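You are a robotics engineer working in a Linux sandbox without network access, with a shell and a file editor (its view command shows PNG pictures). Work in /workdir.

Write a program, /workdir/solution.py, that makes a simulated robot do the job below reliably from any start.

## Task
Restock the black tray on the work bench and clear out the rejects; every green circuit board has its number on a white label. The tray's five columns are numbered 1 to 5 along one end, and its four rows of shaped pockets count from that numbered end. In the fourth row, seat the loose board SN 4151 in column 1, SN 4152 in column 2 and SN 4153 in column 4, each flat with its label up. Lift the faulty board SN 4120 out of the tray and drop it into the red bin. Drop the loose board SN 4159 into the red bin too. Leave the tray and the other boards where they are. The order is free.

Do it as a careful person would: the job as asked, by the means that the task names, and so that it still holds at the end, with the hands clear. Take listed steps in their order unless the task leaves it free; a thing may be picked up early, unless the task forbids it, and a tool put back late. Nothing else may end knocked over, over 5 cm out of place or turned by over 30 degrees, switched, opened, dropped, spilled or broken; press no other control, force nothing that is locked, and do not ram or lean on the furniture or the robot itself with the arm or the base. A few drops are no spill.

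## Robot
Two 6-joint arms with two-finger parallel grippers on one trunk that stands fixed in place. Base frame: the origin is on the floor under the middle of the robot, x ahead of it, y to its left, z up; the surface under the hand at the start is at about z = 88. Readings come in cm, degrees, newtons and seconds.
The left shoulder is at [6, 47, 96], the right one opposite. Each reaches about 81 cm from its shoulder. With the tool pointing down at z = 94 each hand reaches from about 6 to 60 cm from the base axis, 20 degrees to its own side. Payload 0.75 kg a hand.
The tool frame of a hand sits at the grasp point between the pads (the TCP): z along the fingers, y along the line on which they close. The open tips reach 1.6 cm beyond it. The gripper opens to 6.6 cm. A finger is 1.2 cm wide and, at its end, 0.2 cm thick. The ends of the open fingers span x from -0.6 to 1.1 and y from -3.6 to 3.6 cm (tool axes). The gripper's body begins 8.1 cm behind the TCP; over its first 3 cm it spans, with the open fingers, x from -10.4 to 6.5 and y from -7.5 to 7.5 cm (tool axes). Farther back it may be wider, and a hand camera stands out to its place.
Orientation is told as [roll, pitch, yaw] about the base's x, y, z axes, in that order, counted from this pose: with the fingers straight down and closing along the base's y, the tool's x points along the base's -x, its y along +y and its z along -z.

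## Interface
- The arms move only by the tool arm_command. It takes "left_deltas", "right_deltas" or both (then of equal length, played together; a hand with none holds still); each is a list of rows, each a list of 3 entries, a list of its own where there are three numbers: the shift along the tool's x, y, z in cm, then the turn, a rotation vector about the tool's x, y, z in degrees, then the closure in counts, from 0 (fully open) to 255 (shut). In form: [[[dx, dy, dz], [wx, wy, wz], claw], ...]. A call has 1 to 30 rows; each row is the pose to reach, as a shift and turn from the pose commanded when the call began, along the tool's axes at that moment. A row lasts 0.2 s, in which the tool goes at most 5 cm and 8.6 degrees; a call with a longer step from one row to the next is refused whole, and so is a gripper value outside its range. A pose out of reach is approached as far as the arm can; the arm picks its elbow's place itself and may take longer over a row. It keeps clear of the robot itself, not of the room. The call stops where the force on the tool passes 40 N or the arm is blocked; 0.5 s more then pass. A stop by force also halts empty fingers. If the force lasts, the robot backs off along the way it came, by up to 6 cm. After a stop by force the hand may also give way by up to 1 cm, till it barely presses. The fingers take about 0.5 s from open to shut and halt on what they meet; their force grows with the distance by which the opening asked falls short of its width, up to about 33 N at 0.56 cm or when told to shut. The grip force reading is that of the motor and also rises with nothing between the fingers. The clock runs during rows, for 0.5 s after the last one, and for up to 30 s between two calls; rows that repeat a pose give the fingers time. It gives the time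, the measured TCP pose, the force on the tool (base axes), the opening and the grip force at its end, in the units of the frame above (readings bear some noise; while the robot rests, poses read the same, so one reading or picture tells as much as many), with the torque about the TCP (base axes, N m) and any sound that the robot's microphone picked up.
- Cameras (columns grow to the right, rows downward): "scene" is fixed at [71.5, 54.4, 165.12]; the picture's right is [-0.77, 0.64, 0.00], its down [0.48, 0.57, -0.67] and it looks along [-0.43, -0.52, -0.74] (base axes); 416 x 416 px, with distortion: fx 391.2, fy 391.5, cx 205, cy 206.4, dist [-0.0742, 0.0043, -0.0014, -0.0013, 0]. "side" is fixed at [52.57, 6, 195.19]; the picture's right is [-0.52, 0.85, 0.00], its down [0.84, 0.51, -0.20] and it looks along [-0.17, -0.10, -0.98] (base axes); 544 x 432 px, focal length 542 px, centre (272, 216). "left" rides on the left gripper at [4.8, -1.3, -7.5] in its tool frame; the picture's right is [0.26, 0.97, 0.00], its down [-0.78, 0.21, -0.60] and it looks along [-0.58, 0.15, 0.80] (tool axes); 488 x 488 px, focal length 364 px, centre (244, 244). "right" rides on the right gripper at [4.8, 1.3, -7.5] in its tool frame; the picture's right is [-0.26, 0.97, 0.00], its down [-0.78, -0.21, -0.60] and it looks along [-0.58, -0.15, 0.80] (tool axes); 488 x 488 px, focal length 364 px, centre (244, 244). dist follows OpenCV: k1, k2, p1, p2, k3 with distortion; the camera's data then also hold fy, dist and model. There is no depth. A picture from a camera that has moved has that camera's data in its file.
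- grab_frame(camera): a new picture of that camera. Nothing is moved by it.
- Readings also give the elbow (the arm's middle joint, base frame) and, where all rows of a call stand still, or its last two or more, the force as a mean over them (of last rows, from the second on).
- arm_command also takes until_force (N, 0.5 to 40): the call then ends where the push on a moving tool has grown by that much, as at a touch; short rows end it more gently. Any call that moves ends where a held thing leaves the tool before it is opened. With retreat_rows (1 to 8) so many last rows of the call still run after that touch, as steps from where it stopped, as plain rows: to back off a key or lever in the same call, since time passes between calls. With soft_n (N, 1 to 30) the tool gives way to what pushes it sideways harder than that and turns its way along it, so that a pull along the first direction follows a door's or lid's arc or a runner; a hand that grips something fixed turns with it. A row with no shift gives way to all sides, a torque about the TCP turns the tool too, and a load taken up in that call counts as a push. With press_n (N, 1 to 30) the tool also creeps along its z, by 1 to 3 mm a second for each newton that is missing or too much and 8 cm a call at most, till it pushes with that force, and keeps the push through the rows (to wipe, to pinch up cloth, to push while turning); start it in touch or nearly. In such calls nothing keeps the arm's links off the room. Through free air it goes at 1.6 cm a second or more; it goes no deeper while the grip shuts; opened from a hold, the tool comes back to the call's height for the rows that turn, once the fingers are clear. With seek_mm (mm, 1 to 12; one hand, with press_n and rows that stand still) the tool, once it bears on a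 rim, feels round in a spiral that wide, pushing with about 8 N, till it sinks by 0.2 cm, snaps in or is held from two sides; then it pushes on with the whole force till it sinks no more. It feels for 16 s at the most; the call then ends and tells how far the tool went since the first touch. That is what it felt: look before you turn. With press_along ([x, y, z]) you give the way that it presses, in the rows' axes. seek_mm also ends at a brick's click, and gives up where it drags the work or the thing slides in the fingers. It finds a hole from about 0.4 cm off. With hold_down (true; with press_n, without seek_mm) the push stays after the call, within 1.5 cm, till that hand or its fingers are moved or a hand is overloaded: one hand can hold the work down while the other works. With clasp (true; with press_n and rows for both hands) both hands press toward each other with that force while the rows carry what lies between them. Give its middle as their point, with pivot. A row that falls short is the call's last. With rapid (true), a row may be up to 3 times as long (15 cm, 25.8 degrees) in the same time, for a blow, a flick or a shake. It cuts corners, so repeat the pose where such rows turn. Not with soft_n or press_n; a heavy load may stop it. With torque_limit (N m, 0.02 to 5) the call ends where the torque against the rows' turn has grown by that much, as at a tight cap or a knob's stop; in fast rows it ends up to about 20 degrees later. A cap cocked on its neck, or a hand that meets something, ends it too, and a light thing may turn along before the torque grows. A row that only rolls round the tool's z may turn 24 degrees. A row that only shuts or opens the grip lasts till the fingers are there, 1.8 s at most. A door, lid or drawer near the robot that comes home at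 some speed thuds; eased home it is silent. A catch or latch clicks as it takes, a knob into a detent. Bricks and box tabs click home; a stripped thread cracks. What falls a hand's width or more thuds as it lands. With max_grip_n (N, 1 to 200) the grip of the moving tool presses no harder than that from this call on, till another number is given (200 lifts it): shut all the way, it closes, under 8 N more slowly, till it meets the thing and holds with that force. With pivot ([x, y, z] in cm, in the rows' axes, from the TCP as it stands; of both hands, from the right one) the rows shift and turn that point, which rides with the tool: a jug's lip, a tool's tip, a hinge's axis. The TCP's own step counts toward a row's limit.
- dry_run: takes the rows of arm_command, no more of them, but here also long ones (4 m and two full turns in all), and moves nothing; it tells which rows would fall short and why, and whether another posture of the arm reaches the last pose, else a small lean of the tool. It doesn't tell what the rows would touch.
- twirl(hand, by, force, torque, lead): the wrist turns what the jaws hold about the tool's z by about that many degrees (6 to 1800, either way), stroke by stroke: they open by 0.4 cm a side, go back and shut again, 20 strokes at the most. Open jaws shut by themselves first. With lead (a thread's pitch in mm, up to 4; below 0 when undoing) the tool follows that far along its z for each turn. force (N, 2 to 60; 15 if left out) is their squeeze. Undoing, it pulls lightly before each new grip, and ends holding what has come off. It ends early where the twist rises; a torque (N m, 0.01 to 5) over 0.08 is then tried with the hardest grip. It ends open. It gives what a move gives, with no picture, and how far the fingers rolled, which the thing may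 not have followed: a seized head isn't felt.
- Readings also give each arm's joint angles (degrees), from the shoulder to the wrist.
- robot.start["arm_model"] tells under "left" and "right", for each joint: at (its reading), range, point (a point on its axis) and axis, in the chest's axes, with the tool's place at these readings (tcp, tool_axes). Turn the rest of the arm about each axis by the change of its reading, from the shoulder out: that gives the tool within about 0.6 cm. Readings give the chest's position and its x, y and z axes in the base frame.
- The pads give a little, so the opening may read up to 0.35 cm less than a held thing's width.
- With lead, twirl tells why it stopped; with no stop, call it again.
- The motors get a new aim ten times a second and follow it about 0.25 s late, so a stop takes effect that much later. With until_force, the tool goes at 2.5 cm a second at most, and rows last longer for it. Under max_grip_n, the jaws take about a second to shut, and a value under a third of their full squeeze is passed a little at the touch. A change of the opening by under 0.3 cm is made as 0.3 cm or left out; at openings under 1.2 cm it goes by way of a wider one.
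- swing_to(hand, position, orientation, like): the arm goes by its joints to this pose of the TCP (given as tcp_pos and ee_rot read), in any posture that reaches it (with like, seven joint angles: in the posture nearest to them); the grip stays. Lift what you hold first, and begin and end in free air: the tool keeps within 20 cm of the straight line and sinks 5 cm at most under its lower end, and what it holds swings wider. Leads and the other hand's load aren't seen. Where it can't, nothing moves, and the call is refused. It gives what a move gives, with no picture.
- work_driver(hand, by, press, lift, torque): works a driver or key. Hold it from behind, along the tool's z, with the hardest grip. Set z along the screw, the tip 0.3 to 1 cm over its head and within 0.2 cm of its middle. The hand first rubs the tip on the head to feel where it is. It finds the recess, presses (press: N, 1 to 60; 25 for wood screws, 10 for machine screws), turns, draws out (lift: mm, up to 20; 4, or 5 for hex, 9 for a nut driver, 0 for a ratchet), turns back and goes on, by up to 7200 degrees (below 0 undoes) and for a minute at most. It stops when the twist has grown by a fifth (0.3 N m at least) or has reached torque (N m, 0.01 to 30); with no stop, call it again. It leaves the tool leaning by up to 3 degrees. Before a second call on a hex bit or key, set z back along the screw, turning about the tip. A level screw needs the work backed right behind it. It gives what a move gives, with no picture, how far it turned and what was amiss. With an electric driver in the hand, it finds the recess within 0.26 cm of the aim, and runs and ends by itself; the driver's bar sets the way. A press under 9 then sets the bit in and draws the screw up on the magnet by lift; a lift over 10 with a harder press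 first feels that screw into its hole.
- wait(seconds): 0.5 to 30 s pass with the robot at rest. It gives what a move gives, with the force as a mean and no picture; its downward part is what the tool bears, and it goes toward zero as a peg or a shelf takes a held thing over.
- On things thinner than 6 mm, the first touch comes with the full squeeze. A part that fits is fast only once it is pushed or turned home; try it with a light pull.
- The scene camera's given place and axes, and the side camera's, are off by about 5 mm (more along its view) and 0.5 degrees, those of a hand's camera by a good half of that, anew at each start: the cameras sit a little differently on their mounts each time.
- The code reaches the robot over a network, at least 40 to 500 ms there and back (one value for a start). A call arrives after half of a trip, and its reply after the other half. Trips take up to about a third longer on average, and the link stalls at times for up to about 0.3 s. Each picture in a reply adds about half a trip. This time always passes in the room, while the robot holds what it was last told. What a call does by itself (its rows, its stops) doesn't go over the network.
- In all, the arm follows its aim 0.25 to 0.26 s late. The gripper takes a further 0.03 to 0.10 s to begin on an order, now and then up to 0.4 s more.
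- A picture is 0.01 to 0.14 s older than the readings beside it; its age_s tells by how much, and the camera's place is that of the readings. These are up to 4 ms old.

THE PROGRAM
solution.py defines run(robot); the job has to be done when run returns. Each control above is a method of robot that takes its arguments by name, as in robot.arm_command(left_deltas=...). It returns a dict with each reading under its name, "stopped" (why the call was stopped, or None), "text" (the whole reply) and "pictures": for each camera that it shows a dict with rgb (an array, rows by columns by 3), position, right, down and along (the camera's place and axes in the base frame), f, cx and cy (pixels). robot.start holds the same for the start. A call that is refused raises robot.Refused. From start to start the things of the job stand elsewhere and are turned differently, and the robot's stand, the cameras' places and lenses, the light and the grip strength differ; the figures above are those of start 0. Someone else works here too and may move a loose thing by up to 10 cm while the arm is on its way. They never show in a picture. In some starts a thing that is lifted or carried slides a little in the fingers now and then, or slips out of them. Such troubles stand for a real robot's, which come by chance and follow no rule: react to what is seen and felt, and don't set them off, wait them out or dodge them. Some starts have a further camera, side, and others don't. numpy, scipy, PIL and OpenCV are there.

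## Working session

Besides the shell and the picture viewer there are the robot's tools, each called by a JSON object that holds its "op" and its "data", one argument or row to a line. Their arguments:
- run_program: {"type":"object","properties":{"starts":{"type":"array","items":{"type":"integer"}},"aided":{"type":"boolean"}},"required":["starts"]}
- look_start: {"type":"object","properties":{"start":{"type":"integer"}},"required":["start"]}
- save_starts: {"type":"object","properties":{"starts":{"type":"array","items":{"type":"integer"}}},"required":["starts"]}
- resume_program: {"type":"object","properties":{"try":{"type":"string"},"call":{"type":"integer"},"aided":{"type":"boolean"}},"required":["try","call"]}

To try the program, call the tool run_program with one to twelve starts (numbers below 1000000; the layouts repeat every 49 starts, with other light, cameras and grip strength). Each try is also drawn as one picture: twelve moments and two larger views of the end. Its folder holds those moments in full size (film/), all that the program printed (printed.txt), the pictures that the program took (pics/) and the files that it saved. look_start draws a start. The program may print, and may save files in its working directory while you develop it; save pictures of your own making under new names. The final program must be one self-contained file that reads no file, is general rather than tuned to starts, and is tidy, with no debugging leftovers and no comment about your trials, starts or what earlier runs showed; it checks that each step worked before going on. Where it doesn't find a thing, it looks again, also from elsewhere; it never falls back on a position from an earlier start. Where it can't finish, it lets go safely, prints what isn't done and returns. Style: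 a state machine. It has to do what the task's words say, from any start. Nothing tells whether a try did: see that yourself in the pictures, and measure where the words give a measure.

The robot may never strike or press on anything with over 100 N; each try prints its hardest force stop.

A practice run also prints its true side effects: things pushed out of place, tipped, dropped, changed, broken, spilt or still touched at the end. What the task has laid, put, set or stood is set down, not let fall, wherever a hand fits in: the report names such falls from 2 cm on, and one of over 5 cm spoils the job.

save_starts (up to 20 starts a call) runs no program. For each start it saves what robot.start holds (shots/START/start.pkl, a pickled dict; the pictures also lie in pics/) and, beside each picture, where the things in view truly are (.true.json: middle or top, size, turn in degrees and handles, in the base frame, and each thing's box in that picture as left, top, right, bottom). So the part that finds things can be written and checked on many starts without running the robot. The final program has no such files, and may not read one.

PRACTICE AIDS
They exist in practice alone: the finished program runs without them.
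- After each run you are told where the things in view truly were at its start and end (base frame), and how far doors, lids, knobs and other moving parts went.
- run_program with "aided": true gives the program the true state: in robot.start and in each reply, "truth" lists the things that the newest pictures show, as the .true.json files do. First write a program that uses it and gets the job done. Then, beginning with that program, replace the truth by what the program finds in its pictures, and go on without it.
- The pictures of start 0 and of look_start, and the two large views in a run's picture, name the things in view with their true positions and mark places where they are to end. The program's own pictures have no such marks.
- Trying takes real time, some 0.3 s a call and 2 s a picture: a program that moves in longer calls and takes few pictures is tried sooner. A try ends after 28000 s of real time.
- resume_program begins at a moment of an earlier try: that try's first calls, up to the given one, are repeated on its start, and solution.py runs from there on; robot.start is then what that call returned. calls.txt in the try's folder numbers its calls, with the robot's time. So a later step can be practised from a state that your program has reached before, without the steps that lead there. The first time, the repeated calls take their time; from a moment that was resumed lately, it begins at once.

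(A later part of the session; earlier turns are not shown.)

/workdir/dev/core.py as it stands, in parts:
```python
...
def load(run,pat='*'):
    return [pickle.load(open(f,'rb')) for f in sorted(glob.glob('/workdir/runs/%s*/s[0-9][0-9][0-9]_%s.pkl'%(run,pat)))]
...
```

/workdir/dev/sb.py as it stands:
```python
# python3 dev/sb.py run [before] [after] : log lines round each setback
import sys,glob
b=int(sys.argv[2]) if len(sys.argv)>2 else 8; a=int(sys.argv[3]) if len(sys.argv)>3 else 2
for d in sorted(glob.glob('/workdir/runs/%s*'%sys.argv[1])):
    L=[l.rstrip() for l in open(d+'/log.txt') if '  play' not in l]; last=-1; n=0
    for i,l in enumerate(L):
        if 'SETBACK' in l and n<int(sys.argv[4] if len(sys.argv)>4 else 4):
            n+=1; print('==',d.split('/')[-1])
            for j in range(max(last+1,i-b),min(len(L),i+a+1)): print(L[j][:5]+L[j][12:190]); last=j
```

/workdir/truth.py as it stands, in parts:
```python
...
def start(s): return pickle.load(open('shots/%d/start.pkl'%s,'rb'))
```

{"op": "run_program", "data": {
  "starts": [24,25,26,27,28,29,30,33,34,35,37,39]
}}

```text
start 24: the program ran to its end; ended at 557 s after 275 calls; force stops 0; side effects: none; picture: runs/011_start24/film.png
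truly, at the start (base frame, cm): circuit board middle [45.5, -37.6, 88.7], turned -67.0 degrees; bench tray pocket D1 top [36.3, -21.7, 91.1], turned 90.0 degrees; circuit board middle [33.5, -35.6, 88.7], turned 67.0 degrees; bench tray pocket D2 top [36.3, -14.4, 91.1], turned 90.0 degrees; circuit board middle [45.7, 19.0, 88.7], turned 90.0 degrees; bench tray pocket D4 top [36.3, 0.3, 91.1], turned 90.0 degrees; circuit board middle [36.3, 7.7, 91.8], turned 90.0 degrees; rework bin middle [30.5, 35.2, 91.0], turned -13.0 degrees; circuit board middle [45.7, 28.0, 88.7], turned 90.0 degrees; circuit board middle [36.3, -7.0, 91.8], turned 90.0 degrees; circuit board middle [47.5, 7.7, 91.8], turned 90.0 degrees; circuit board middle [47.5, -14.4, 91.8], turned 90.0 degrees; circuit board middle [47.5, 0.4, 91.8], turned 90.0 degrees; tester power switch middle [54.7, 26.0, 96.6], turned to 0.0 degrees (shut 0.0, open 90.0); bench tray middle [53.7, -7.0, 91.7], turned 90.0 degrees; circuit board middle [58.7, 7.7, 91.8], turned 90.0 degrees
truly, at the end (base frame, cm): circuit board middle [36.3, -21.7, 91.8], turned 90.0 degrees; bench tray pocket D1 top [36.2, -21.7, 91.1], turned 90.0 degrees; circuit board middle [36.3, -14.3, 91.8], turned 90.0 degrees; bench tray pocket D2 top [36.2, -14.4, 91.1], turned 90.0 degrees; circuit board middle [36.4, 0.2, 91.8], turned 90.0 degrees; bench tray pocket D4 top [36.2, 0.3, 91.1], turned 90.0 degrees; circuit board middle [31.3, 35.1, 90.3], turned 77.0 degrees; rework bin middle [30.5, 35.2, 91.0], turned -13.0 degrees; circuit board middle [31.7, 34.8, 89.1], turned 77.0 degrees; white near button middle [29.4, -53.0, 90.4], slid to -0.0 (shut 0.0, open 0.4); drive switch middle [39.5, -53.5, 90.9], turned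 to 0.0 degrees (shut 0.0, open 90.0); black far button middle [29.4, -58.0, 90.4], slid to -0.0 (shut 0.0, open 0.4); green start button middle [54.5, 44.0, 96.1], slid to -0.0 (shut 0.0, open 0.4); clamp switch middle [39.5, -61.0, 90.9], turned to 0.0 degrees (shut 0.0, open 90.0); tester power switch middle [54.7, 26.0, 96.6], turned to 0.0 degrees (shut 0.0, open 90.0); red stop button middle [30.5, -69.5, 91.8], slid to 0.0 (shut 0.0, open 0.7)
truly, parts that move: tester power switch turns from 0 (shut) to 90 (open) degrees: 0 at the start, 0 to 0 on the way, 0 at the end; green start button slides from 0 (shut) to 4 (open) mm: -0 at the start, -0 to -0 on the way, -0 at the end; white near button slides from 0 (shut) to 4 (open) mm: -0 at the start, -0 to -0 on the way, -0 at the end; drive switch turns from 0 (shut) to 90 (open) degrees: 0 at the start, 0 to 0 on the way, 0 at the end; black far button slides from 0 (shut) to 4 (open) mm: -0 at the start, -0 to -0 on the way, -0 at the end; clamp switch turns from 0 (shut) to 90 (open) degrees: 0 at the start, 0 to 0 on the way, 0 at the end; red stop button slides from 0 (shut) to 7 (open) mm: 0 at the start, 0 to 0 on the way, 0 at the end
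The job is done.
pics 83 calls 275 sim 557 real 763

start 25: the program ran to its end; ended at 850 s after 342 calls; force stops 0; side effects: none; picture: runs/011_start25/film.png
truly, at the start (base frame, cm): circuit board middle [41.6, -35.0, 88.7], turned 90.0 degrees; bench tray pocket D1 top [32.6, -22.7, 91.1], turned 90.0 degrees; circuit board middle [38.5, -47.8, 88.7], turned -52.0 degrees; bench tray pocket D2 top [32.6, -15.4, 91.1], turned 90.0 degrees; circuit board middle [42.0, 18.0, 88.7], turned 90.0 degrees; bench tray pocket D4 top [32.6, -0.7, 91.1], turned 90.0 degrees; circuit board middle [32.6, 6.7, 91.8], turned 90.0 degrees; rework bin middle [29.5, 23.0, 91.0], turned -90.0 degrees; circuit board middle [42.0, 27.0, 88.7], turned 90.0 degrees; circuit board middle [32.6, -8.0, 91.8], turned 90.0 degrees; circuit board middle [43.8, 6.7, 91.8], turned 90.0 degrees; circuit board middle [43.9, -15.4, 91.8], turned 90.0 degrees; circuit board middle [43.8, -0.6, 91.8], turned 90.0 degrees; bench tray middle [50.0, -8.0, 91.7], turned 90.0 degrees; circuit board middle [55.0, -22.7, 91.8], turned 89.0 degrees; circuit board middle [55.0, 6.7, 91.8], turned 90.0 degrees
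truly, at the end (base frame, cm): circuit board middle [32.7, -22.6, 91.8], turned 90.0 degrees; bench tray pocket D1 top [32.6, -22.7, 91.1], turned 90.0 degrees; circuit board middle [32.8, -15.3, 91.8], turned 89.0 degrees; bench tray pocket D2 top [32.6, -15.4, 91.1], turned 90.0 degrees; circuit board middle [32.6, -0.7, 91.8], turned 91.0 degrees; bench tray pocket D4 top [32.6, -0.7, 91.1], turned 90.0 degrees; circuit board middle [29.6, 23.8, 90.3], turned 179.0 degrees; rework bin middle [29.5, 23.0, 91.0], turned -90.0 degrees; circuit board middle [29.4, 22.0, 89.1], turned -1.0 degrees; white near button middle [29.4, -58.0, 90.4], slid to -0.0 (shut 0.0, open 0.4); drive switch middle [39.5, -58.5, 90.9], turned to 0.0 degrees (shut 0.0, open 90.0); green start button middle [54.5, 39.0, 96.1], slid to -0.0 (shut 0.0, open 0.4); black far button middle [29.4, -63.0, 90.4], slid to -0.0 (shut 0.0, open 0.4); clamp switch middle [39.5, -66.0, 90.9], turned to 0.0 degrees (shut 0.0, open 90.0); tester power switch middle [54.7, 21.0, 96.6], turned to 0.0 degrees (shut 0.0, open 90.0); circuit board middle [43.8, -15.4, 91.8], turned 90.0 degrees
truly, parts that move: tester power switch turns from 0 (shut) to 90 (open) degrees: 0 at the start, 0 to 0 on the way, 0 at the end; green start button slides from 0 (shut) to 4 (open) mm: -0 at the start, -0 to -0 on the way, -0 at the end; white near button slides from 0 (shut) to 4 (open) mm: -0 at the start, -0 to -0 on the way, -0 at the end; drive switch turns from 0 (shut) to 90 (open) degrees: 0 at the start, 0 to 0 on the way, 0 at the end; black far button slides from 0 (shut) to 4 (open) mm: -0 at the start, -0 to -0 on the way, -0 at the end; clamp switch turns from 0 (shut) to 90 (open) degrees: 0 at the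 start, 0 to 0 on the way, 0 at the end; red stop button slides from 0 (shut) to 7 (open) mm: 0 at the start, 0 to 0 on the way, 0 at the end
Setback in lift: the right arm was stopped: stopped in row 7 (right hand): the held thing left the tool; the commanded pose is now the measured one
The job is done.
pics 99 calls 342 sim 849 real 1104

start 26: the program ran to its end; ended at 580 s after 271 calls; force stops 0; side effects: none; picture: runs/011_start26/film.png
truly, at the start (base frame, cm): circuit board middle [45.1, -32.5, 88.7], turned -65.0 degrees; bench tray pocket D1 top [32.6, -10.2, 91.1], turned 90.0 degrees; circuit board middle [31.6, -26.4, 88.7], turned -71.0 degrees; bench tray pocket D2 top [32.6, -2.9, 91.2], turned 90.0 degrees; circuit board middle [42.0, 30.5, 88.7], turned 90.0 degrees; bench tray pocket D4 top [32.6, 11.8, 91.3], turned 90.0 degrees; circuit board middle [32.6, 19.2, 92.0], turned 90.0 degrees; rework bin middle [29.5, 35.5, 91.0], turned -90.0 degrees; circuit board middle [42.0, 39.5, 88.7], turned 90.0 degrees; circuit board middle [32.6, 4.5, 91.9], turned 90.0 degrees; circuit board middle [43.9, -2.9, 91.9], turned 90.0 degrees; circuit board middle [43.8, 19.2, 92.0], turned 90.0 degrees; circuit board middle [43.8, 11.8, 92.0], turned 90.0 degrees; circuit board middle [55.0, -10.2, 91.8], turned 89.0 degrees; bench tray middle [50.0, 4.5, 91.9], turned 90.0 degrees; tester power switch middle [54.7, 31.0, 96.6], turned to 0.0 degrees (shut 0.0, open 90.0)
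truly, at the end (base frame, cm): circuit board middle [32.7, -10.2, 91.8], turned 90.0 degrees; bench tray pocket D1 top [32.5, -10.2, 91.1], turned 90.0 degrees; circuit board middle [32.6, -3.0, 91.9], turned 89.0 degrees; bench tray pocket D2 top [32.6, -2.9, 91.2], turned 90.0 degrees; circuit board middle [32.6, 11.8, 92.0], turned 90.0 degrees; bench tray pocket D4 top [32.6, 11.8, 91.3], turned 90.0 degrees; circuit board middle [31.5, 36.0, 89.9], turned 177.0 degrees; rework bin middle [29.5, 35.5, 91.0], turned -90.0 degrees; circuit board middle [29.1, 33.9, 89.1], turned 0.0 degrees; white near button middle [29.4, -48.0, 90.4], slid to -0.0 (shut 0.0, open 0.4); drive switch middle [39.5, -48.5, 90.9], turned to 0.0 degrees (shut 0.0, open 90.0); black far button middle [29.4, -53.0, 90.4], slid to -0.0 (shut 0.0, open 0.4); clamp switch middle [39.5, -56.0, 90.9], turned to 0.0 degrees (shut 0.0, open 90.0); green start button middle [54.5, 49.0, 96.1], slid to -0.0 (shut 0.0, open 0.4); tester power switch middle [54.7, 31.0, 96.6], turned to 0.0 degrees (shut 0.0, open 90.0); red stop button middle [30.5, -64.5, 91.8], slid to 0.0 (shut 0.0, open 0.7)
truly, parts that move: tester power switch turns from 0 (shut) to 90 (open) degrees: 0 at the start, 0 to 0 on the way, 0 at the end; green start button slides from 0 (shut) to 4 (open) mm: -0 at the start, -0 to -0 on the way, -0 at the end; white near button slides from 0 (shut) to 4 (open) mm: -0 at the start, -0 to -0 on the way, -0 at the end; drive switch turns from 0 (shut) to 90 (open) degrees: 0 at the start, 0 to 0 on the way, 0 at the end; black far button slides from 0 (shut) to 4 (open) mm: -0 at the start, -0 to -0 on the way, -0 at the end; clamp switch turns from 0 (shut) to 90 (open) degrees: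 0 at the start, 0 to 0 on the way, 0 at the end; red stop button slides from 0 (shut) to 7 (open) mm: 0 at the start, 0 to 0 on the way, 0 at the end
The job is done.
pics 81 calls 271 sim 580 real 796

start 27: the program ran to its end; ended at 584 s after 257 calls; force stops 0; side effects: none; picture: runs/011_start27/film.png
truly, at the start (base frame, cm): circuit board middle [52.9, -32.5, 88.7], turned 18.0 degrees; bench tray pocket D1 top [37.6, -16.9, 91.1], turned 90.0 degrees; circuit board middle [39.5, -40.5, 88.7], turned 120.0 degrees; bench tray pocket D2 top [37.6, -9.6, 91.1], turned 90.0 degrees; circuit board middle [47.0, 23.8, 88.7], turned 90.0 degrees; bench tray pocket D4 top [37.6, 5.1, 91.1], turned 90.0 degrees; circuit board middle [37.6, 12.5, 91.8], turned 90.0 degrees; rework bin middle [34.5, 28.8, 91.0], turned -90.0 degrees; circuit board middle [47.0, 32.8, 88.7], turned 90.0 degrees; red stop button middle [35.5, -69.5, 91.8], slid to 0.0 (shut 0.0, open 0.7); black far button middle [34.4, -58.0, 90.4], slid to -0.0 (shut 0.0, open 0.4); white near button middle [34.4, -53.0, 90.4], slid to -0.0 (shut 0.0, open 0.4); clamp switch middle [44.5, -61.0, 90.9], turned to 0.0 degrees (shut 0.0, open 90.0); circuit board middle [37.6, -2.2, 91.8], turned 90.0 degrees; drive switch middle [44.5, -53.5, 90.9], turned to 0.0 degrees (shut 0.0, open 90.0); circuit board middle [48.8, 12.5, 91.8], turned 90.0 degrees
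truly, at the end (base frame, cm): circuit board middle [37.5, -17.0, 91.8], turned 90.0 degrees; bench tray pocket D1 top [37.5, -16.9, 91.1], turned 90.0 degrees; circuit board middle [37.6, -9.6, 91.8], turned 90.0 degrees; bench tray pocket D2 top [37.5, -9.6, 91.1], turned 90.0 degrees; circuit board middle [45.2, 23.1, 88.7], turned 99.0 degrees; bench tray pocket D4 top [37.5, 5.1, 91.1], turned 90.0 degrees; circuit board middle [34.7, 29.5, 90.5], turned 179.0 degrees; rework bin middle [34.5, 28.8, 91.0], turned -90.0 degrees; circuit board middle [34.8, 26.7, 89.1], turned -2.0 degrees; white near button middle [34.4, -53.0, 90.4], slid to -0.0 (shut 0.0, open 0.4); black far button middle [34.4, -58.0, 90.4], slid to -0.0 (shut 0.0, open 0.4); drive switch middle [44.5, -53.5, 90.9], turned to 0.0 degrees (shut 0.0, open 90.0); clamp switch middle [44.5, -61.0, 90.9], turned to 0.0 degrees (shut 0.0, open 90.0); green start button middle [59.5, 44.0, 96.1], slid to -0.0 (shut 0.0, open 0.4); red stop button middle [35.5, -69.5, 91.8], slid to 0.0 (shut 0.0, open 0.7); tester power switch middle [59.7, 26.0, 96.6], turned to 0.0 degrees (shut 0.0, open 90.0)
truly, parts that move: red stop button slides from 0 (shut) to 7 (open) mm: 0 at the start, 0 to 0 on the way, 0 at the end; black far button slides from 0 (shut) to 4 (open) mm: -0 at the start, -0 to -0 on the way, -0 at the end; white near button slides from 0 (shut) to 4 (open) mm: -0 at the start, -0 to -0 on the way, -0 at the end; clamp switch turns from 0 (shut) to 90 (open) degrees: 0 at the start, 0 to 0 on the way, 0 at the end; drive switch turns from 0 (shut) to 90 (open) degrees: 0 at the start, 0 to 0 on the way, 0 at the end; green start button slides from 0 (shut) to 4 (open) mm: -0 at the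 start, -0 to -0 on the way, -0 at the end; tester power switch turns from 0 (shut) to 90 (open) degrees: 0 at the start, 0 to 0 on the way, 0 at the end
Setback in carry_to_pocket: the left arm was stopped: stopped in row 9 (left hand): the held thing left the tool; the commanded pose is now the measured one
Setback in prepare: no grip suits both the board and its destination
Setback in prepare: no grip suits both the board and its destination
Setback in prepare: no grip suits both the board and its destination
Not done: SN 4153 into row 4, column 4
pics 82 calls 257 sim 584 real 755

start 28: the program ran to its end; ended at 574 s after 281 calls; force stops 0; side effects: none; picture: runs/011_start28/film.png
truly, at the start (base frame, cm): circuit board middle [32.6, -30.1, 88.7], turned -95.0 degrees; bench tray pocket D1 top [32.6, -18.0, 91.1], turned 90.0 degrees; circuit board middle [43.4, -42.4, 88.7], turned -172.0 degrees; bench tray pocket D2 top [32.6, -10.7, 91.1], turned 90.0 degrees; circuit board middle [42.0, 22.7, 88.7], turned 90.0 degrees; bench tray pocket D4 top [32.6, 4.0, 91.1], turned 90.0 degrees; circuit board middle [32.6, 11.4, 91.8], turned 90.0 degrees; rework bin middle [28.0, 29.6, 91.0], turned 99.0 degrees; circuit board middle [42.0, 31.7, 88.7], turned 90.0 degrees; circuit board middle [32.6, -3.3, 91.8], turned 90.0 degrees; circuit board middle [43.8, -10.7, 91.8], turned 90.0 degrees; circuit board middle [43.8, 11.4, 91.8], turned 90.0 degrees; circuit board middle [43.8, 4.1, 91.8], turned 90.0 degrees; bench tray middle [50.0, -3.3, 91.7], turned 90.0 degrees; circuit board middle [55.0, -3.3, 91.8], turned 90.0 degrees; circuit board middle [55.0, -18.0, 91.8], turned 89.0 degrees
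truly, at the end (base frame, cm): circuit board middle [32.7, -17.9, 91.8], turned 90.0 degrees; bench tray pocket D1 top [32.5, -18.0, 91.1], turned 90.0 degrees; circuit board middle [32.6, -10.8, 91.8], turned 90.0 degrees; bench tray pocket D2 top [32.6, -10.7, 91.1], turned 90.0 degrees; circuit board middle [32.7, 4.1, 91.8], turned 90.0 degrees; bench tray pocket D4 top [32.6, 4.0, 91.1], turned 90.0 degrees; circuit board middle [27.9, 30.3, 90.4], turned -172.0 degrees; rework bin middle [28.0, 29.6, 91.0], turned 99.0 degrees; circuit board middle [28.1, 28.0, 89.1], turned 7.0 degrees; white near button middle [29.4, -53.0, 90.4], slid to -0.0 (shut 0.0, open 0.4); drive switch middle [39.5, -53.5, 90.9], turned to 0.0 degrees (shut 0.0, open 90.0); black far button middle [29.4, -58.0, 90.4], slid to -0.0 (shut 0.0, open 0.4); green start button middle [54.5, 44.0, 96.1], slid to -0.0 (shut 0.0, open 0.4); clamp switch middle [39.5, -61.0, 90.9], turned to 0.0 degrees (shut 0.0, open 90.0); tester power switch middle [54.7, 26.0, 96.6], turned to 0.0 degrees (shut 0.0, open 90.0); red stop button middle [30.5, -69.5, 91.8], slid to 0.0 (shut 0.0, open 0.7)
truly, parts that move: green start button slides from 0 (shut) to 4 (open) mm: -0 at the start, -0 to -0 on the way, -0 at the end; tester power switch turns from 0 (shut) to 90 (open) degrees: 0 at the start, 0 to 0 on the way, 0 at the end; white near button slides from 0 (shut) to 4 (open) mm: -0 at the start, -0 to -0 on the way, -0 at the end; drive switch turns from 0 (shut) to 90 (open) degrees: 0 at the start, 0 to 0 on the way, 0 at the end; black far button slides from 0 (shut) to 4 (open) mm: -0 at the start, -0 to -0 on the way, -0 at the end; clamp switch turns from 0 (shut) to 90 (open) degrees: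 0 at the start, 0 to 0 on the way, 0 at the end; red stop button slides from 0 (shut) to 7 (open) mm: 0 at the start, 0 to 0 on the way, 0 at the end
The job is done.
pics 85 calls 281 sim 574 real 783

start 29: the program ran to its end; ended at 571 s after 301 calls; force stops 0; side effects: none; picture: runs/011_start29/film.png
truly, at the start (base frame, cm): circuit board middle [41.1, -26.6, 88.7], turned 78.0 degrees; bench tray pocket D1 top [37.6, -14.9, 91.1], turned 90.0 degrees; circuit board middle [46.5, -36.3, 88.7], turned 117.0 degrees; bench tray pocket D2 top [37.6, -7.6, 91.2], turned 90.0 degrees; circuit board middle [47.0, 25.8, 88.7], turned 90.0 degrees; bench tray pocket D4 top [37.6, 7.1, 91.3], turned 90.0 degrees; circuit board middle [37.6, 14.5, 92.0], turned 90.0 degrees; rework bin middle [34.5, 30.8, 91.0], turned -90.0 degrees; circuit board middle [47.0, 34.8, 88.7], turned 90.0 degrees; circuit board middle [37.6, -0.2, 91.9], turned 90.0 degrees; circuit board middle [48.9, -7.6, 91.9], turned 90.0 degrees; circuit board middle [48.8, 14.5, 92.0], turned 90.0 degrees; circuit board middle [48.8, 7.1, 92.0], turned 90.0 degrees; bench tray middle [55.0, -0.2, 91.9], turned 90.0 degrees; circuit board middle [60.0, -14.9, 91.8], turned 89.0 degrees; circuit board middle [60.0, -0.2, 91.9], turned 90.0 degrees
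truly, at the end (base frame, cm): circuit board middle [37.5, -14.9, 91.8], turned 90.0 degrees; bench tray pocket D1 top [37.5, -14.9, 91.1], turned 90.0 degrees; circuit board middle [37.7, -7.6, 91.9], turned 90.0 degrees; bench tray pocket D2 top [37.5, -7.6, 91.2], turned 90.0 degrees; circuit board middle [37.6, 7.0, 92.0], turned 90.0 degrees; bench tray pocket D4 top [37.5, 7.1, 91.3], turned 90.0 degrees; circuit board middle [34.4, 31.2, 90.3], turned 180.0 degrees; rework bin middle [34.5, 30.8, 91.0], turned -90.0 degrees; circuit board middle [34.3, 29.3, 89.1], turned -1.0 degrees; white near button middle [34.4, -53.0, 90.4], slid to -0.0 (shut 0.0, open 0.4); drive switch middle [44.5, -53.5, 90.9], turned to 0.0 degrees (shut 0.0, open 90.0); black far button middle [34.4, -58.0, 90.4], slid to -0.0 (shut 0.0, open 0.4); clamp switch middle [44.5, -61.0, 90.9], turned to 0.0 degrees (shut 0.0, open 90.0); green start button middle [59.5, 44.0, 96.1], slid to -0.0 (shut 0.0, open 0.4); red stop button middle [35.5, -69.5, 91.8], slid to 0.0 (shut 0.0, open 0.7); tester power switch middle [59.7, 26.0, 96.6], turned to 0.0 degrees (shut 0.0, open 90.0)
truly, parts that move: green start button slides from 0 (shut) to 4 (open) mm: -0 at the start, -0 to -0 on the way, -0 at the end; tester power switch turns from 0 (shut) to 90 (open) degrees: 0 at the start, 0 to 0 on the way, 0 at the end; white near button slides from 0 (shut) to 4 (open) mm: -0 at the start, -0 to -0 on the way, -0 at the end; black far button slides from 0 (shut) to 4 (open) mm: -0 at the start, -0 to -0 on the way, -0 at the end; drive switch turns from 0 (shut) to 90 (open) degrees: 0 at the start, 0 to 0 on the way, 0 at the end; clamp switch turns from 0 (shut) to 90 (open) degrees: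 0 at the start, 0 to 0 on the way, 0 at the end; red stop button slides from 0 (shut) to 7 (open) mm: 0 at the start, 0 to 0 on the way, 0 at the end
Setback in approach: the board is no longer where it was
The job is done.
pics 95 calls 301 sim 571 real 799

start 30: the program ran to its end; ended at 551 s after 279 calls; force stops 0; side effects: none; picture: runs/011_start30/film.png
truly, at the start (base frame, cm): circuit board middle [43.0, -33.8, 88.7], turned 90.0 degrees; bench tray pocket D1 top [32.6, -22.5, 91.1], turned 90.0 degrees; circuit board middle [42.0, -47.7, 88.7], turned -154.0 degrees; bench tray pocket D2 top [32.6, -15.2, 91.1], turned 90.0 degrees; circuit board middle [42.0, 18.2, 88.7], turned 90.0 degrees; bench tray pocket D4 top [32.6, -0.5, 91.1], turned 90.0 degrees; circuit board middle [32.6, 6.9, 91.8], turned 90.0 degrees; rework bin middle [29.5, 23.2, 91.0], turned -90.0 degrees; circuit board middle [42.0, 27.2, 88.7], turned 90.0 degrees; circuit board middle [32.6, -7.8, 91.8], turned 90.0 degrees; circuit board middle [43.8, -15.2, 91.8], turned 90.0 degrees; circuit board middle [43.8, 6.9, 91.8], turned 90.0 degrees; circuit board middle [43.8, -0.4, 91.8], turned 90.0 degrees; bench tray middle [50.0, -7.8, 91.7], turned 90.0 degrees; circuit board middle [55.0, -22.5, 91.8], turned 89.0 degrees; circuit board middle [55.0, -7.8, 91.8], turned 90.0 degrees
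truly, at the end (base frame, cm): circuit board middle [32.6, -22.5, 91.8], turned 90.0 degrees; bench tray pocket D1 top [32.5, -22.5, 91.1], turned 90.0 degrees; circuit board middle [32.6, -15.1, 91.8], turned 90.0 degrees; bench tray pocket D2 top [32.5, -15.1, 91.1], turned 90.0 degrees; circuit board middle [32.6, -0.4, 91.8], turned 91.0 degrees; bench tray pocket D4 top [32.6, -0.4, 91.1], turned 90.0 degrees; circuit board middle [31.7, 23.4, 89.9], turned 178.0 degrees; rework bin middle [29.5, 23.2, 91.0], turned -90.0 degrees; circuit board middle [29.3, 21.6, 89.1], turned 0.0 degrees; white near button middle [29.4, -58.0, 90.4], slid to -0.0 (shut 0.0, open 0.4); drive switch middle [39.5, -58.5, 90.9], turned to 0.0 degrees (shut 0.0, open 90.0); green start button middle [54.5, 39.0, 96.1], slid to -0.0 (shut 0.0, open 0.4); black far button middle [29.4, -63.0, 90.4], slid to -0.0 (shut 0.0, open 0.4); clamp switch middle [39.5, -66.0, 90.9], turned to 0.0 degrees (shut 0.0, open 90.0); tester power switch middle [54.7, 21.0, 96.6], turned to 0.0 degrees (shut 0.0, open 90.0); circuit board middle [43.8, -15.2, 91.8], turned 90.0 degrees
truly, parts that move: tester power switch turns from 0 (shut) to 90 (open) degrees: 0 at the start, 0 to 0 on the way, 0 at the end; green start button slides from 0 (shut) to 4 (open) mm: -0 at the start, -0 to -0 on the way, -0 at the end; white near button slides from 0 (shut) to 4 (open) mm: -0 at the start, -0 to -0 on the way, -0 at the end; drive switch turns from 0 (shut) to 90 (open) degrees: 0 at the start, 0 to 0 on the way, 0 at the end; black far button slides from 0 (shut) to 4 (open) mm: -0 at the start, -0 to -0 on the way, -0 at the end; clamp switch turns from 0 (shut) to 90 (open) degrees: 0 at the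 start, 0 to 0 on the way, 0 at the end; red stop button slides from 0 (shut) to 7 (open) mm: 0 at the start, 0 to 0 on the way, 0 at the end
The job is done.
pics 86 calls 279 sim 551 real 735

start 33: the program ran to its end; ended at 748 s after 351 calls; force stops 0; side effects: none; picture: runs/011_start33/film.png
truly, at the start (base frame, cm): circuit board middle [45.6, -38.0, 88.7], turned 90.0 degrees; bench tray pocket D1 top [35.2, -26.7, 91.1], turned 90.0 degrees; circuit board middle [31.2, -47.3, 88.7], turned -16.0 degrees; bench tray pocket D2 top [35.2, -19.4, 91.1], turned 90.0 degrees; circuit board middle [44.6, 14.0, 88.7], turned 90.0 degrees; bench tray pocket D4 top [35.2, -4.7, 91.1], turned 90.0 degrees; circuit board middle [35.2, 2.7, 91.8], turned 90.0 degrees; rework bin middle [29.1, 20.2, 91.0], turned -177.0 degrees; circuit board middle [44.6, 23.0, 88.7], turned 90.0 degrees; circuit board middle [35.2, -12.0, 91.8], turned 90.0 degrees; circuit board middle [46.5, -19.4, 91.8], turned 90.0 degrees; green start button middle [54.5, 39.0, 96.1], slid to -0.0 (shut 0.0, open 0.4); circuit board middle [46.4, -4.6, 91.8], turned 90.0 degrees; bench tray middle [52.6, -12.0, 91.7], turned 90.0 degrees; circuit board middle [57.6, -26.7, 91.8], turned 89.0 degrees; circuit board middle [46.4, 2.7, 91.8], turned 90.0 degrees
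truly, at the end (base frame, cm): circuit board middle [35.2, -26.6, 91.8], turned 90.0 degrees; bench tray pocket D1 top [35.1, -26.7, 91.1], turned 90.0 degrees; circuit board middle [35.3, -19.3, 91.8], turned 90.0 degrees; bench tray pocket D2 top [35.1, -19.3, 91.1], turned 90.0 degrees; circuit board middle [35.2, -4.8, 91.8], turned 90.0 degrees; bench tray pocket D4 top [35.1, -4.6, 91.1], turned 90.0 degrees; circuit board middle [30.8, 28.3, 90.2], turned 93.0 degrees; rework bin middle [29.7, 28.2, 91.0], turned -178.0 degrees; circuit board middle [30.5, 28.4, 89.1], turned 91.0 degrees; white near button middle [29.4, -58.0, 90.4], slid to -0.0 (shut 0.0, open 0.4); drive switch middle [39.5, -58.5, 90.9], turned to 0.0 degrees (shut 0.0, open 90.0); green start button middle [54.5, 39.0, 96.1], slid to -0.0 (shut 0.0, open 0.4); black far button middle [29.4, -63.0, 90.4], slid to -0.0 (shut 0.0, open 0.4); clamp switch middle [39.5, -66.0, 90.9], turned to 0.0 degrees (shut 0.0, open 90.0); circuit board middle [46.4, -19.4, 91.8], turned 90.0 degrees; tester power switch middle [54.7, 21.0, 96.6], turned to 0.0 degrees (shut 0.0, open 90.0)
truly, parts that move: green start button slides from 0 (shut) to 4 (open) mm: -0 at the start, -0 to -0 on the way, -0 at the end; tester power switch turns from 0 (shut) to 90 (open) degrees: 0 at the start, 0 to 0 on the way, 0 at the end; white near button slides from 0 (shut) to 4 (open) mm: -0 at the start, -0 to -0 on the way, -0 at the end; drive switch turns from 0 (shut) to 90 (open) degrees: 0 at the start, 0 to 0 on the way, 0 at the end; black far button slides from 0 (shut) to 4 (open) mm: -0 at the start, -0 to -0 on the way, -0 at the end; clamp switch turns from 0 (shut) to 90 (open) degrees: 0 at the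 start, 0 to 0 on the way, 0 at the end; red stop button slides from 0 (shut) to 7 (open) mm: 0 at the start, 0 to 0 on the way, 0 at the end
Setback in carry_to_pocket: the right arm was stopped: stopped in row 9 (right hand): the held thing left the tool; the commanded pose is now the measured one
The job is done.
pics 112 calls 351 sim 747 real 958

start 34: the program ran to its end; ended at 551 s after 276 calls; force stops 0; side effects: none; picture: runs/011_start34/film.png
truly, at the start (base frame, cm): circuit board middle [51.1, -28.0, 88.7], turned 90.0 degrees; bench tray pocket D1 top [40.7, -16.7, 91.1], turned 90.0 degrees; circuit board middle [35.1, -34.8, 88.7], turned 74.0 degrees; bench tray pocket D2 top [40.7, -9.4, 91.1], turned 90.0 degrees; circuit board middle [50.1, 24.0, 88.7], turned 90.0 degrees; bench tray pocket D4 top [40.7, 5.3, 91.1], turned 90.0 degrees; circuit board middle [40.7, 12.7, 91.8], turned 90.0 degrees; rework bin middle [34.1, 38.2, 91.0], turned -81.0 degrees; circuit board middle [50.1, 33.0, 88.7], turned 90.0 degrees; circuit board middle [40.7, -2.0, 91.8], turned 90.0 degrees; circuit board middle [51.9, -9.4, 91.8], turned 90.0 degrees; circuit board middle [51.9, 12.7, 91.8], turned 90.0 degrees; circuit board middle [51.9, 5.3, 91.8], turned 90.0 degrees; bench tray middle [58.1, -2.0, 91.7], turned 90.0 degrees; circuit board middle [63.1, -2.0, 91.8], turned 90.0 degrees; circuit board middle [63.1, -16.7, 91.8], turned 89.0 degrees
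truly, at the end (base frame, cm): circuit board middle [40.6, -16.8, 91.8], turned 89.0 degrees; bench tray pocket D1 top [40.4, -16.7, 91.1], turned 90.0 degrees; circuit board middle [40.4, -9.2, 91.8], turned 90.0 degrees; bench tray pocket D2 top [40.4, -9.4, 91.1], turned 90.0 degrees; circuit board middle [40.5, 5.4, 91.8], turned 90.0 degrees; bench tray pocket D4 top [40.4, 5.3, 91.1], turned 90.0 degrees; circuit board middle [36.0, 39.3, 89.9], turned -164.0 degrees; rework bin middle [34.1, 38.2, 91.0], turned -81.0 degrees; circuit board middle [33.8, 36.7, 89.1], turned 12.0 degrees; white near button middle [34.4, -48.0, 90.4], slid to -0.0 (shut 0.0, open 0.4); black far button middle [34.4, -53.0, 90.4], slid to -0.0 (shut 0.0, open 0.4); drive switch middle [44.5, -48.5, 90.9], turned to 0.0 degrees (shut 0.0, open 90.0); clamp switch middle [44.5, -56.0, 90.9], turned to 0.0 degrees (shut 0.0, open 90.0); red stop button middle [35.5, -64.5, 91.8], slid to 0.0 (shut 0.0, open 0.7); green start button middle [59.5, 49.0, 96.1], slid to -0.0 (shut 0.0, open 0.4); tester power switch middle [59.7, 31.0, 96.6], turned to 0.0 degrees (shut 0.0, open 90.0)
truly, parts that move: green start button slides from 0 (shut) to 4 (open) mm: -0 at the start, -0 to -0 on the way, -0 at the end; tester power switch turns from 0 (shut) to 90 (open) degrees: 0 at the start, 0 to 0 on the way, 0 at the end; white near button slides from 0 (shut) to 4 (open) mm: -0 at the start, -0 to -0 on the way, -0 at the end; drive switch turns from 0 (shut) to 90 (open) degrees: 0 at the start, 0 to 0 on the way, 0 at the end; black far button slides from 0 (shut) to 4 (open) mm: -0 at the start, -0 to -0 on the way, -0 at the end; clamp switch turns from 0 (shut) to 90 (open) degrees: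 0 at the start, 0 to 0 on the way, 0 at the end; red stop button slides from 0 (shut) to 7 (open) mm: 0 at the start, 0 to 0 on the way, 0 at the end
The job is done.
pics 83 calls 276 sim 550 real 732

start 35: the program ran to its end; ended at 691 s after 348 calls; force stops 0; side effects: none; picture: runs/011_start35/film.png
truly, at the start (base frame, cm): circuit board middle [45.4, -39.8, 88.7], turned -104.0 degrees; bench tray pocket D1 top [32.6, -24.5, 91.1], turned 90.0 degrees; circuit board middle [27.5, -38.4, 88.7], turned -125.0 degrees; bench tray pocket D2 top [32.6, -17.2, 91.1], turned 90.0 degrees; circuit board middle [42.0, 16.2, 88.7], turned 90.0 degrees; bench tray pocket D4 top [32.6, -2.5, 91.1], turned 90.0 degrees; circuit board middle [32.6, 4.9, 91.8], turned 90.0 degrees; rework bin middle [29.5, 21.2, 91.0], turned -90.0 degrees; circuit board middle [42.0, 25.2, 88.7], turned 90.0 degrees; circuit board middle [32.6, -9.8, 91.8], turned 90.0 degrees; circuit board middle [43.9, -17.2, 91.8], turned 90.0 degrees; circuit board middle [43.8, 4.9, 91.8], turned 90.0 degrees; circuit board middle [43.8, -2.4, 91.8], turned 90.0 degrees; bench tray middle [50.0, -9.8, 91.7], turned 90.0 degrees; circuit board middle [55.0, -9.8, 91.8], turned 90.0 degrees; circuit board middle [55.0, -24.5, 91.8], turned 89.0 degrees
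truly, at the end (base frame, cm): circuit board middle [32.6, -24.4, 91.8], turned 90.0 degrees; bench tray pocket D1 top [32.5, -24.5, 91.1], turned 90.0 degrees; circuit board middle [32.5, -17.2, 91.8], turned 89.0 degrees; bench tray pocket D2 top [32.5, -17.2, 91.1], turned 90.0 degrees; circuit board middle [32.6, -2.5, 91.8], turned 90.0 degrees; bench tray pocket D4 top [32.5, -2.5, 91.1], turned 90.0 degrees; circuit board middle [29.8, 21.8, 90.2], turned 180.0 degrees; rework bin middle [29.5, 21.2, 91.0], turned -90.0 degrees; circuit board middle [29.9, 20.3, 89.1], turned -4.0 degrees; white near button middle [29.4, -53.0, 90.4], slid to -0.0 (shut 0.0, open 0.4); drive switch middle [39.5, -53.5, 90.9], turned to 0.0 degrees (shut 0.0, open 90.0); black far button middle [29.4, -58.0, 90.4], slid to -0.0 (shut 0.0, open 0.4); green start button middle [54.5, 44.0, 96.1], slid to -0.0 (shut 0.0, open 0.4); clamp switch middle [39.5, -61.0, 90.9], turned to 0.0 degrees (shut 0.0, open 90.0); tester power switch middle [54.7, 26.0, 96.6], turned to 0.0 degrees (shut 0.0, open 90.0); circuit board middle [43.7, -17.2, 91.8], turned 90.0 degrees
truly, parts that move: tester power switch turns from 0 (shut) to 90 (open) degrees: 0 at the start, 0 to 0 on the way, 0 at the end; green start button slides from 0 (shut) to 4 (open) mm: -0 at the start, -0 to -0 on the way, -0 at the end; white near button slides from 0 (shut) to 4 (open) mm: -0 at the start, -0 to -0 on the way, -0 at the end; drive switch turns from 0 (shut) to 90 (open) degrees: 0 at the start, 0 to 0 on the way, 0 at the end; black far button slides from 0 (shut) to 4 (open) mm: -0 at the start, -0 to -0 on the way, -0 at the end; clamp switch turns from 0 (shut) to 90 (open) degrees: 0 at the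 start, 0 to 0 on the way, 0 at the end
Setback in take: the board has moved
Setback in insert: the board has met the rim of the pocket
The job is done.
pics 103 calls 348 sim 691 real 935

start 37: the program ran to its end; ended at 537 s after 279 calls; force stops 0; side effects: none; picture: runs/011_start37/film.png
truly, at the start (base frame, cm): circuit board middle [46.3, -28.0, 88.7], turned 90.0 degrees; bench tray pocket D1 top [35.9, -16.7, 91.1], turned 90.0 degrees; circuit board middle [33.0, -35.5, 88.7], turned 127.0 degrees; bench tray pocket D2 top [35.9, -9.4, 91.1], turned 90.0 degrees; circuit board middle [45.3, 24.0, 88.7], turned 90.0 degrees; bench tray pocket D4 top [35.9, 5.3, 91.1], turned 90.0 degrees; circuit board middle [35.9, 12.7, 91.8], turned 90.0 degrees; rework bin middle [28.0, 33.3, 91.0], turned 99.0 degrees; circuit board middle [45.3, 33.0, 88.7], turned 90.0 degrees; circuit board middle [35.9, -2.0, 91.8], turned 90.0 degrees; circuit board middle [47.2, -9.4, 91.8], turned 90.0 degrees; circuit board middle [47.1, 12.7, 91.8], turned 90.0 degrees; circuit board middle [47.1, 5.4, 91.8], turned 90.0 degrees; bench tray middle [53.3, -2.0, 91.7], turned 90.0 degrees; tester power switch middle [54.7, 31.0, 96.6], turned to 0.0 degrees (shut 0.0, open 90.0); circuit board middle [58.3, 12.7, 91.8], turned 90.0 degrees
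truly, at the end (base frame, cm): circuit board middle [35.9, -16.6, 91.8], turned 89.0 degrees; bench tray pocket D1 top [35.9, -16.7, 91.1], turned 90.0 degrees; circuit board middle [35.9, -9.4, 91.8], turned 90.0 degrees; bench tray pocket D2 top [35.9, -9.3, 91.1], turned 90.0 degrees; circuit board middle [36.0, 5.4, 91.8], turned 90.0 degrees; bench tray pocket D4 top [35.9, 5.4, 91.1], turned 90.0 degrees; circuit board middle [27.8, 34.1, 90.4], turned -173.0 degrees; rework bin middle [28.0, 33.3, 91.0], turned 99.0 degrees; circuit board middle [28.1, 31.9, 89.1], turned 7.0 degrees; white near button middle [29.4, -48.0, 90.4], slid to -0.0 (shut 0.0, open 0.4); drive switch middle [39.5, -48.5, 90.9], turned to 0.0 degrees (shut 0.0, open 90.0); black far button middle [29.4, -53.0, 90.4], slid to -0.0 (shut 0.0, open 0.4); clamp switch middle [39.5, -56.0, 90.9], turned to 0.0 degrees (shut 0.0, open 90.0); green start button middle [54.5, 49.0, 96.1], slid to -0.0 (shut 0.0, open 0.4); tester power switch middle [54.7, 31.0, 96.6], turned to 0.0 degrees (shut 0.0, open 90.0); red stop button middle [30.5, -64.5, 91.8], slid to 0.0 (shut 0.0, open 0.7)
truly, parts that move: tester power switch turns from 0 (shut) to 90 (open) degrees: 0 at the start, 0 to 0 on the way, 0 at the end; green start button slides from 0 (shut) to 4 (open) mm: -0 at the start, -0 to -0 on the way, -0 at the end; white near button slides from 0 (shut) to 4 (open) mm: -0 at the start, -0 to -0 on the way, -0 at the end; drive switch turns from 0 (shut) to 90 (open) degrees: 0 at the start, 0 to 0 on the way, 0 at the end; black far button slides from 0 (shut) to 4 (open) mm: -0 at the start, -0 to -0 on the way, -0 at the end; clamp switch turns from 0 (shut) to 90 (open) degrees: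 0 at the start, 0 to 0 on the way, 0 at the end; red stop button slides from 0 (shut) to 7 (open) mm: 0 at the start, 0 to 0 on the way, 0 at the end
Setback in insert: the board has met the rim of the pocket
The job is done.
pics 89 calls 279 sim 537 real 718

start 39: the program ran to its end; ended at 590 s after 277 calls; force stops 0; side effects: none; picture: runs/011_start39/film.png
truly, at the start (base frame, cm): circuit board middle [42.2, -36.3, 88.7], turned 73.0 degrees; bench tray pocket D1 top [32.6, -19.2, 91.1], turned 90.0 degrees; circuit board middle [32.2, -34.0, 88.7], turned 172.0 degrees; bench tray pocket D2 top [32.6, -11.9, 91.1], turned 90.0 degrees; circuit board middle [42.0, 21.5, 88.7], turned 90.0 degrees; bench tray pocket D4 top [32.6, 2.8, 91.1], turned 90.0 degrees; circuit board middle [32.6, 10.2, 91.8], turned 90.0 degrees; rework bin middle [27.9, 30.7, 91.0], turned 85.0 degrees; circuit board middle [42.0, 30.5, 88.7], turned 90.0 degrees; circuit board middle [32.6, -4.5, 91.8], turned 90.0 degrees; circuit board middle [43.8, 10.2, 91.8], turned 90.0 degrees; circuit board middle [43.9, -11.9, 91.8], turned 90.0 degrees; circuit board middle [43.8, 2.9, 91.8], turned 90.0 degrees; bench tray middle [50.0, -4.5, 91.7], turned 90.0 degrees; circuit board middle [55.0, 10.2, 91.8], turned 90.0 degrees; circuit board middle [55.0, 2.9, 91.8], turned 90.0 degrees
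truly, at the end (base frame, cm): circuit board middle [32.7, -19.2, 91.8], turned 90.0 degrees; bench tray pocket D1 top [32.6, -19.2, 91.1], turned 90.0 degrees; circuit board middle [32.7, -11.9, 91.8], turned 90.0 degrees; bench tray pocket D2 top [32.6, -11.9, 91.1], turned 90.0 degrees; circuit board middle [32.7, 2.7, 91.8], turned 90.0 degrees; bench tray pocket D4 top [32.6, 2.8, 91.1], turned 90.0 degrees; circuit board middle [28.1, 31.5, 90.4], turned 174.0 degrees; rework bin middle [27.9, 30.7, 91.0], turned 84.0 degrees; circuit board middle [27.8, 29.3, 89.1], turned -5.0 degrees; white near button middle [29.4, -48.0, 90.4], slid to -0.0 (shut 0.0, open 0.4); drive switch middle [39.5, -48.5, 90.9], turned to 0.0 degrees (shut 0.0, open 90.0); black far button middle [29.4, -53.0, 90.4], slid to -0.0 (shut 0.0, open 0.4); clamp switch middle [39.5, -56.0, 90.9], turned to 0.0 degrees (shut 0.0, open 90.0); green start button middle [54.5, 49.0, 96.1], slid to -0.0 (shut 0.0, open 0.4); tester power switch middle [54.7, 31.0, 96.6], turned to 0.0 degrees (shut 0.0, open 90.0); red stop button middle [30.5, -64.5, 91.8], slid to 0.0 (shut 0.0, open 0.7)
truly, parts that move: tester power switch turns from 0 (shut) to 90 (open) degrees: 0 at the start, 0 to 0 on the way, 0 at the end; green start button slides from 0 (shut) to 4 (open) mm: -0 at the start, -0 to -0 on the way, -0 at the end; white near button slides from 0 (shut) to 4 (open) mm: -0 at the start, -0 to -0 on the way, -0 at the end; drive switch turns from 0 (shut) to 90 (open) degrees: 0 at the start, 0 to 0 on the way, 0 at the end; black far button slides from 0 (shut) to 4 (open) mm: -0 at the start, -0 to -0 on the way, -0 at the end; clamp switch turns from 0 (shut) to 90 (open) degrees: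 0 at the start, 0 to 0 on the way, 0 at the end; red stop button slides from 0 (shut) to 7 (open) mm: 0 at the start, 0 to 0 on the way, 0 at the end
The job is done.
pics 84 calls 277 sim 590 real 763
```

```bash
cd /workdir && python3 dev/sb.py 011_start35 7 1 | cut -c1-170; python3 dev/sb.py 011_start37 7 1 | cut -c1-170; python3 dev/sb.py 011_start27 5 6 1| cut -c1-170; python3 - <<'E'
import pickle
s=pickle.load(open('/workdir/shots/0/start.pkl','rb'))
for k in ('left','right'):
    m=s['arm_model'][k]; print(m['range'], m['at']); print(m['axis'], m['point'])
E
cat shots/0/pics/*side.true.json 2>/dev/null | head -c 900; ls shots/0 shots/0/pics
```

```text
== 011_start35
  94 APPROACH 4153
  96   p31 l tcp[38.15 15.66 99.68] op6.61 tray d[ 0.01 -0.01  0.03] 0.17 sd[0.04 0.06 0.07]
  96     watch True 4153 [40.98 16.74 87.95] rpy[0.2 0.5 0.5] d0.17 tip [0.16 0.08 9.6 ] -90[11.  -7.1  0.6]
  97     regrip 7.4 2.7 [ 0.14 -0.    0.04] -90[10.7 -6.2  0.6] [0.65 2.55 7.25 8.94] in pocket [ 9.4  11.32 -3.19]
  97 TAKE 4153
  99   p32 l tcp[38.08 15.65 93.12] op2.70
  99     watch False 4153 [40.98 16.74 87.95] rpy[0.2 0.5 0.5] d0.00 tip [0.15 0.07 3.03] -90[10.5 -6.2  0.9]
  99 SETBACK take the board has moved
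  99 RECOVER 4153
== 011_start35
 206     errors h1.75 mean [ 0.04  0.11 -0.1 ] max [0.05 0.11 0.33] zmin -0.33
 206 INSERT 4151
 206     errors h0.00 mean [0.04 0.11 1.65] max [0.05 0.11 1.93] zmin 1.42
 208   p62 r tcp[ 28.89 -25.2   94.5 ] op1.59 tip@board[-0.04  0.06 -0.03] r-90[ 1.5 -0.8  0.1]
 208     errors h0.00 mean [-0.03 -0.    0.73] max [0.04 0.03 1.13] zmin 0.40
 210   p63 r tcp[ 28.87 -25.22  94.13] op1.59 tip@board[-0.05  0.06 -0.  ] r-90[ 1.7 -0.8  0.1]
 210     errors h0.00 mean [-0.06 -0.05  0.32] max [0.07 0.07 0.76] zmin -0.07
 210 SETBACK insert the board has met the rim of the pocket
 210 RECOVER 4151
== 011_start37
 145     errors h3.20 mean [ 0.01  0.17 -0.13] max [0.01 0.18 0.18] zmin -0.18
 150   p50 r tcp[ 33.19 -10.31  95.29] op1.60 tray d[ 0.01 -0.02 -0.04] 0.14 sd[0.02 0.02 0.05] tip@board[-0.04  0.01  0.13] r-90[1.  0.1 0. ]
 150     errors h1.75 mean [-0.    0.05 -0.04] max [0.03 0.07 0.08] zmin -0.08
 150 INSERT 4152
 150     errors h0.00 mean [-0.    0.05  1.71] max [0.03 0.07 1.74] zmin 1.67
 153   p51 r tcp[ 33.18 -10.36  94.05] op1.60 tray d[-0.02 -0.   -0.03] 0.13 sd[0.02 0.03 0.04] tip@board[-0.05 -0.03  0.09] r-90[ 2.2 -5.3 -0.1]
 153     errors h0.00 mean [0.04 0.1  0.69] max [0.05 0.12 1.17] zmin 0.29
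 153 SETBACK insert the board has met the rim of the pocket
 153 RECOVER 4152
== 011_start27
  88     watch True 4153 [46.79 23.81 88.38] rpy[ 0.3 -0.1 -0. ] d0.05 tip [-0.01 -0.01  0.04] -90[ 9.9 -1.3  0.1]
  89 LIFT 4153
  91   p33 l tcp[43.55 22.57 91.99] op1.61 tip@board[-0.05 -0.01  0.1 ] r-90[ 5.2 -1.   0.3]
  91 CARRY_TO_POCKET 4153
  92 STOPPED stopped in row 9 (left hand): the held thing left the tool; the commanded pose is now the measured one
  92 SETBACK carry_to_pocket the left arm was stopped: stopped in row 9 (left hand): the held thing left the tool; the commanded pose is now the measured one
  92 RECOVER 4153
  94 SEEK 4153
  97   p34 l tcp[ 43.6   21.34 107.71] op6.60 tray d[-0.13 -0.08  0.09] 0.14 sd[0.03 0.03 0.07]
  97     scan [((52.4, -32.4, 88.5), -73, None), ((39.0, -40.3, 88.5), 29, None), ((44.9, 23.0, 88.4), 9, None), ((34.6, 26.6, 88.7), -93, None)] [(2, 5), (2, 4), (3, 4),
  97 INSPECT 4153
  99   p35 l tcp[45.36 19.68 99.48] op6.60 tray d[0.09 0.05 0.08] 0.06 sd[0.03 0.03 0.06]
[[-175.0, 175.0], [-104.0, 70.0], [0.0, 0.0], [2.0, 178.0], [-175.0, 175.0], [-105.0, 126.0], [-175.0, 175.0]] [49.92, 9.51, 0.0, 59.61, -0.02, 111.47, 49.82]
[[0.0, 0.0, -1.0], [0.7651, 0.6439, 0.0], [0.0, 0.0, 0.0], [0.7651, 0.6439, 0.0], [-0.6016, 0.7149, -0.3564], [0.765, 0.644, 0.0003], [0.0063, -0.008, 0.9999]] [[6.0, 47.0, -4.8], [6.0, 47.0, 0.0], [6.0, 47.0, 0.0], [12.97, 38.71, 28.6], [25.01, 24.41, 35.73], [31.02, 17.27, 39.3], [30.96, 17.35, 28.82]]
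[[-175.0, 175.0], [-104.0, 70.0], [0.0, 0.0], [2.0, 178.0], [-175.0, 175.0], [-105.0, 126.0], [-175.0, 175.0]] [60.83, 24.96, 0.0, 41.82, 0.04, 114.02, 60.68]
[[0.0, 0.0, 1.0], [-0.8732, 0.4874, 0.0], [0.0, 0.0, 0.0], [-0.8732, 0.4874, 0.0], [0.4479, 0.8024, 0.3943], [-0.8733, 0.4872, 0.0006], [-0.0073, -0.0118, -0.9999]] [[6.0, -47.0, -4.81], [6.0, -47.0, 0.0], [6.0, -47.0, 0.0], [14.8, -31.23, 24.69], [23.76, -15.18, 32.57], [28.24, -7.16, 36.51], [28.16, -7.28, 26.04]]
{"time_s": 0.0, "things": [{"name": "circuit board", "centre": [47.9, -28.1, 88.7], "size": [5.8, 9.2, 1.4], "yaw": 88.0, "tilt": 0, "foot_top_z": [88.0, 89.3], "box": [114, 191, 157, 244]}, {"name": "bench tray pocket D1", "top": [32.6, -15.1, 91.1], "size": [6.3, 9.8], "yaw": 90.0}, {"name": "circuit board", "centre": [40.4, -39.2, 88.7], "size": [5.8, 9.2, 1.4], "yaw": 119.0, "tilt": 0, "foot_top_z": [88.0, 89.3], "box": [99, 136, 131, 181]}, {"name": "bench tray pocket D2", "top": [32.6, -7.8, 91.2], "size": [6.3, 9.8], "yaw": 90.0}, {"name": "circuit board", "centre": [42.0, 25.6, 88.7], "size": [5.8, 9.2, 1.4], "yaw": 90.0, "tilt": 0, "foot_top_z": [88.0, 89.3], "box": [361, 307, 403, 364]}, {"name": "bench tray pocket D4", "top": [32.6, 6.9, 91.3], "size": [6.3, 9.8], "yaw": 90.0}, {"name": "circuit board", "centre": [32.6, 14.3, 92.0], "size": [5.8, 9.2, 1.4], "yaw": 90.0, "tilt"shots/0:
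pics
start.pkl

shots/0/pics:
000_left.json
000_left.png
000_left.true.json
000_right.json
000_right.png
000_right.true.json
000_scene.json
000_scene.png
000_scene.true.json
000_side.json
000_side.png
000_side.true.json
```

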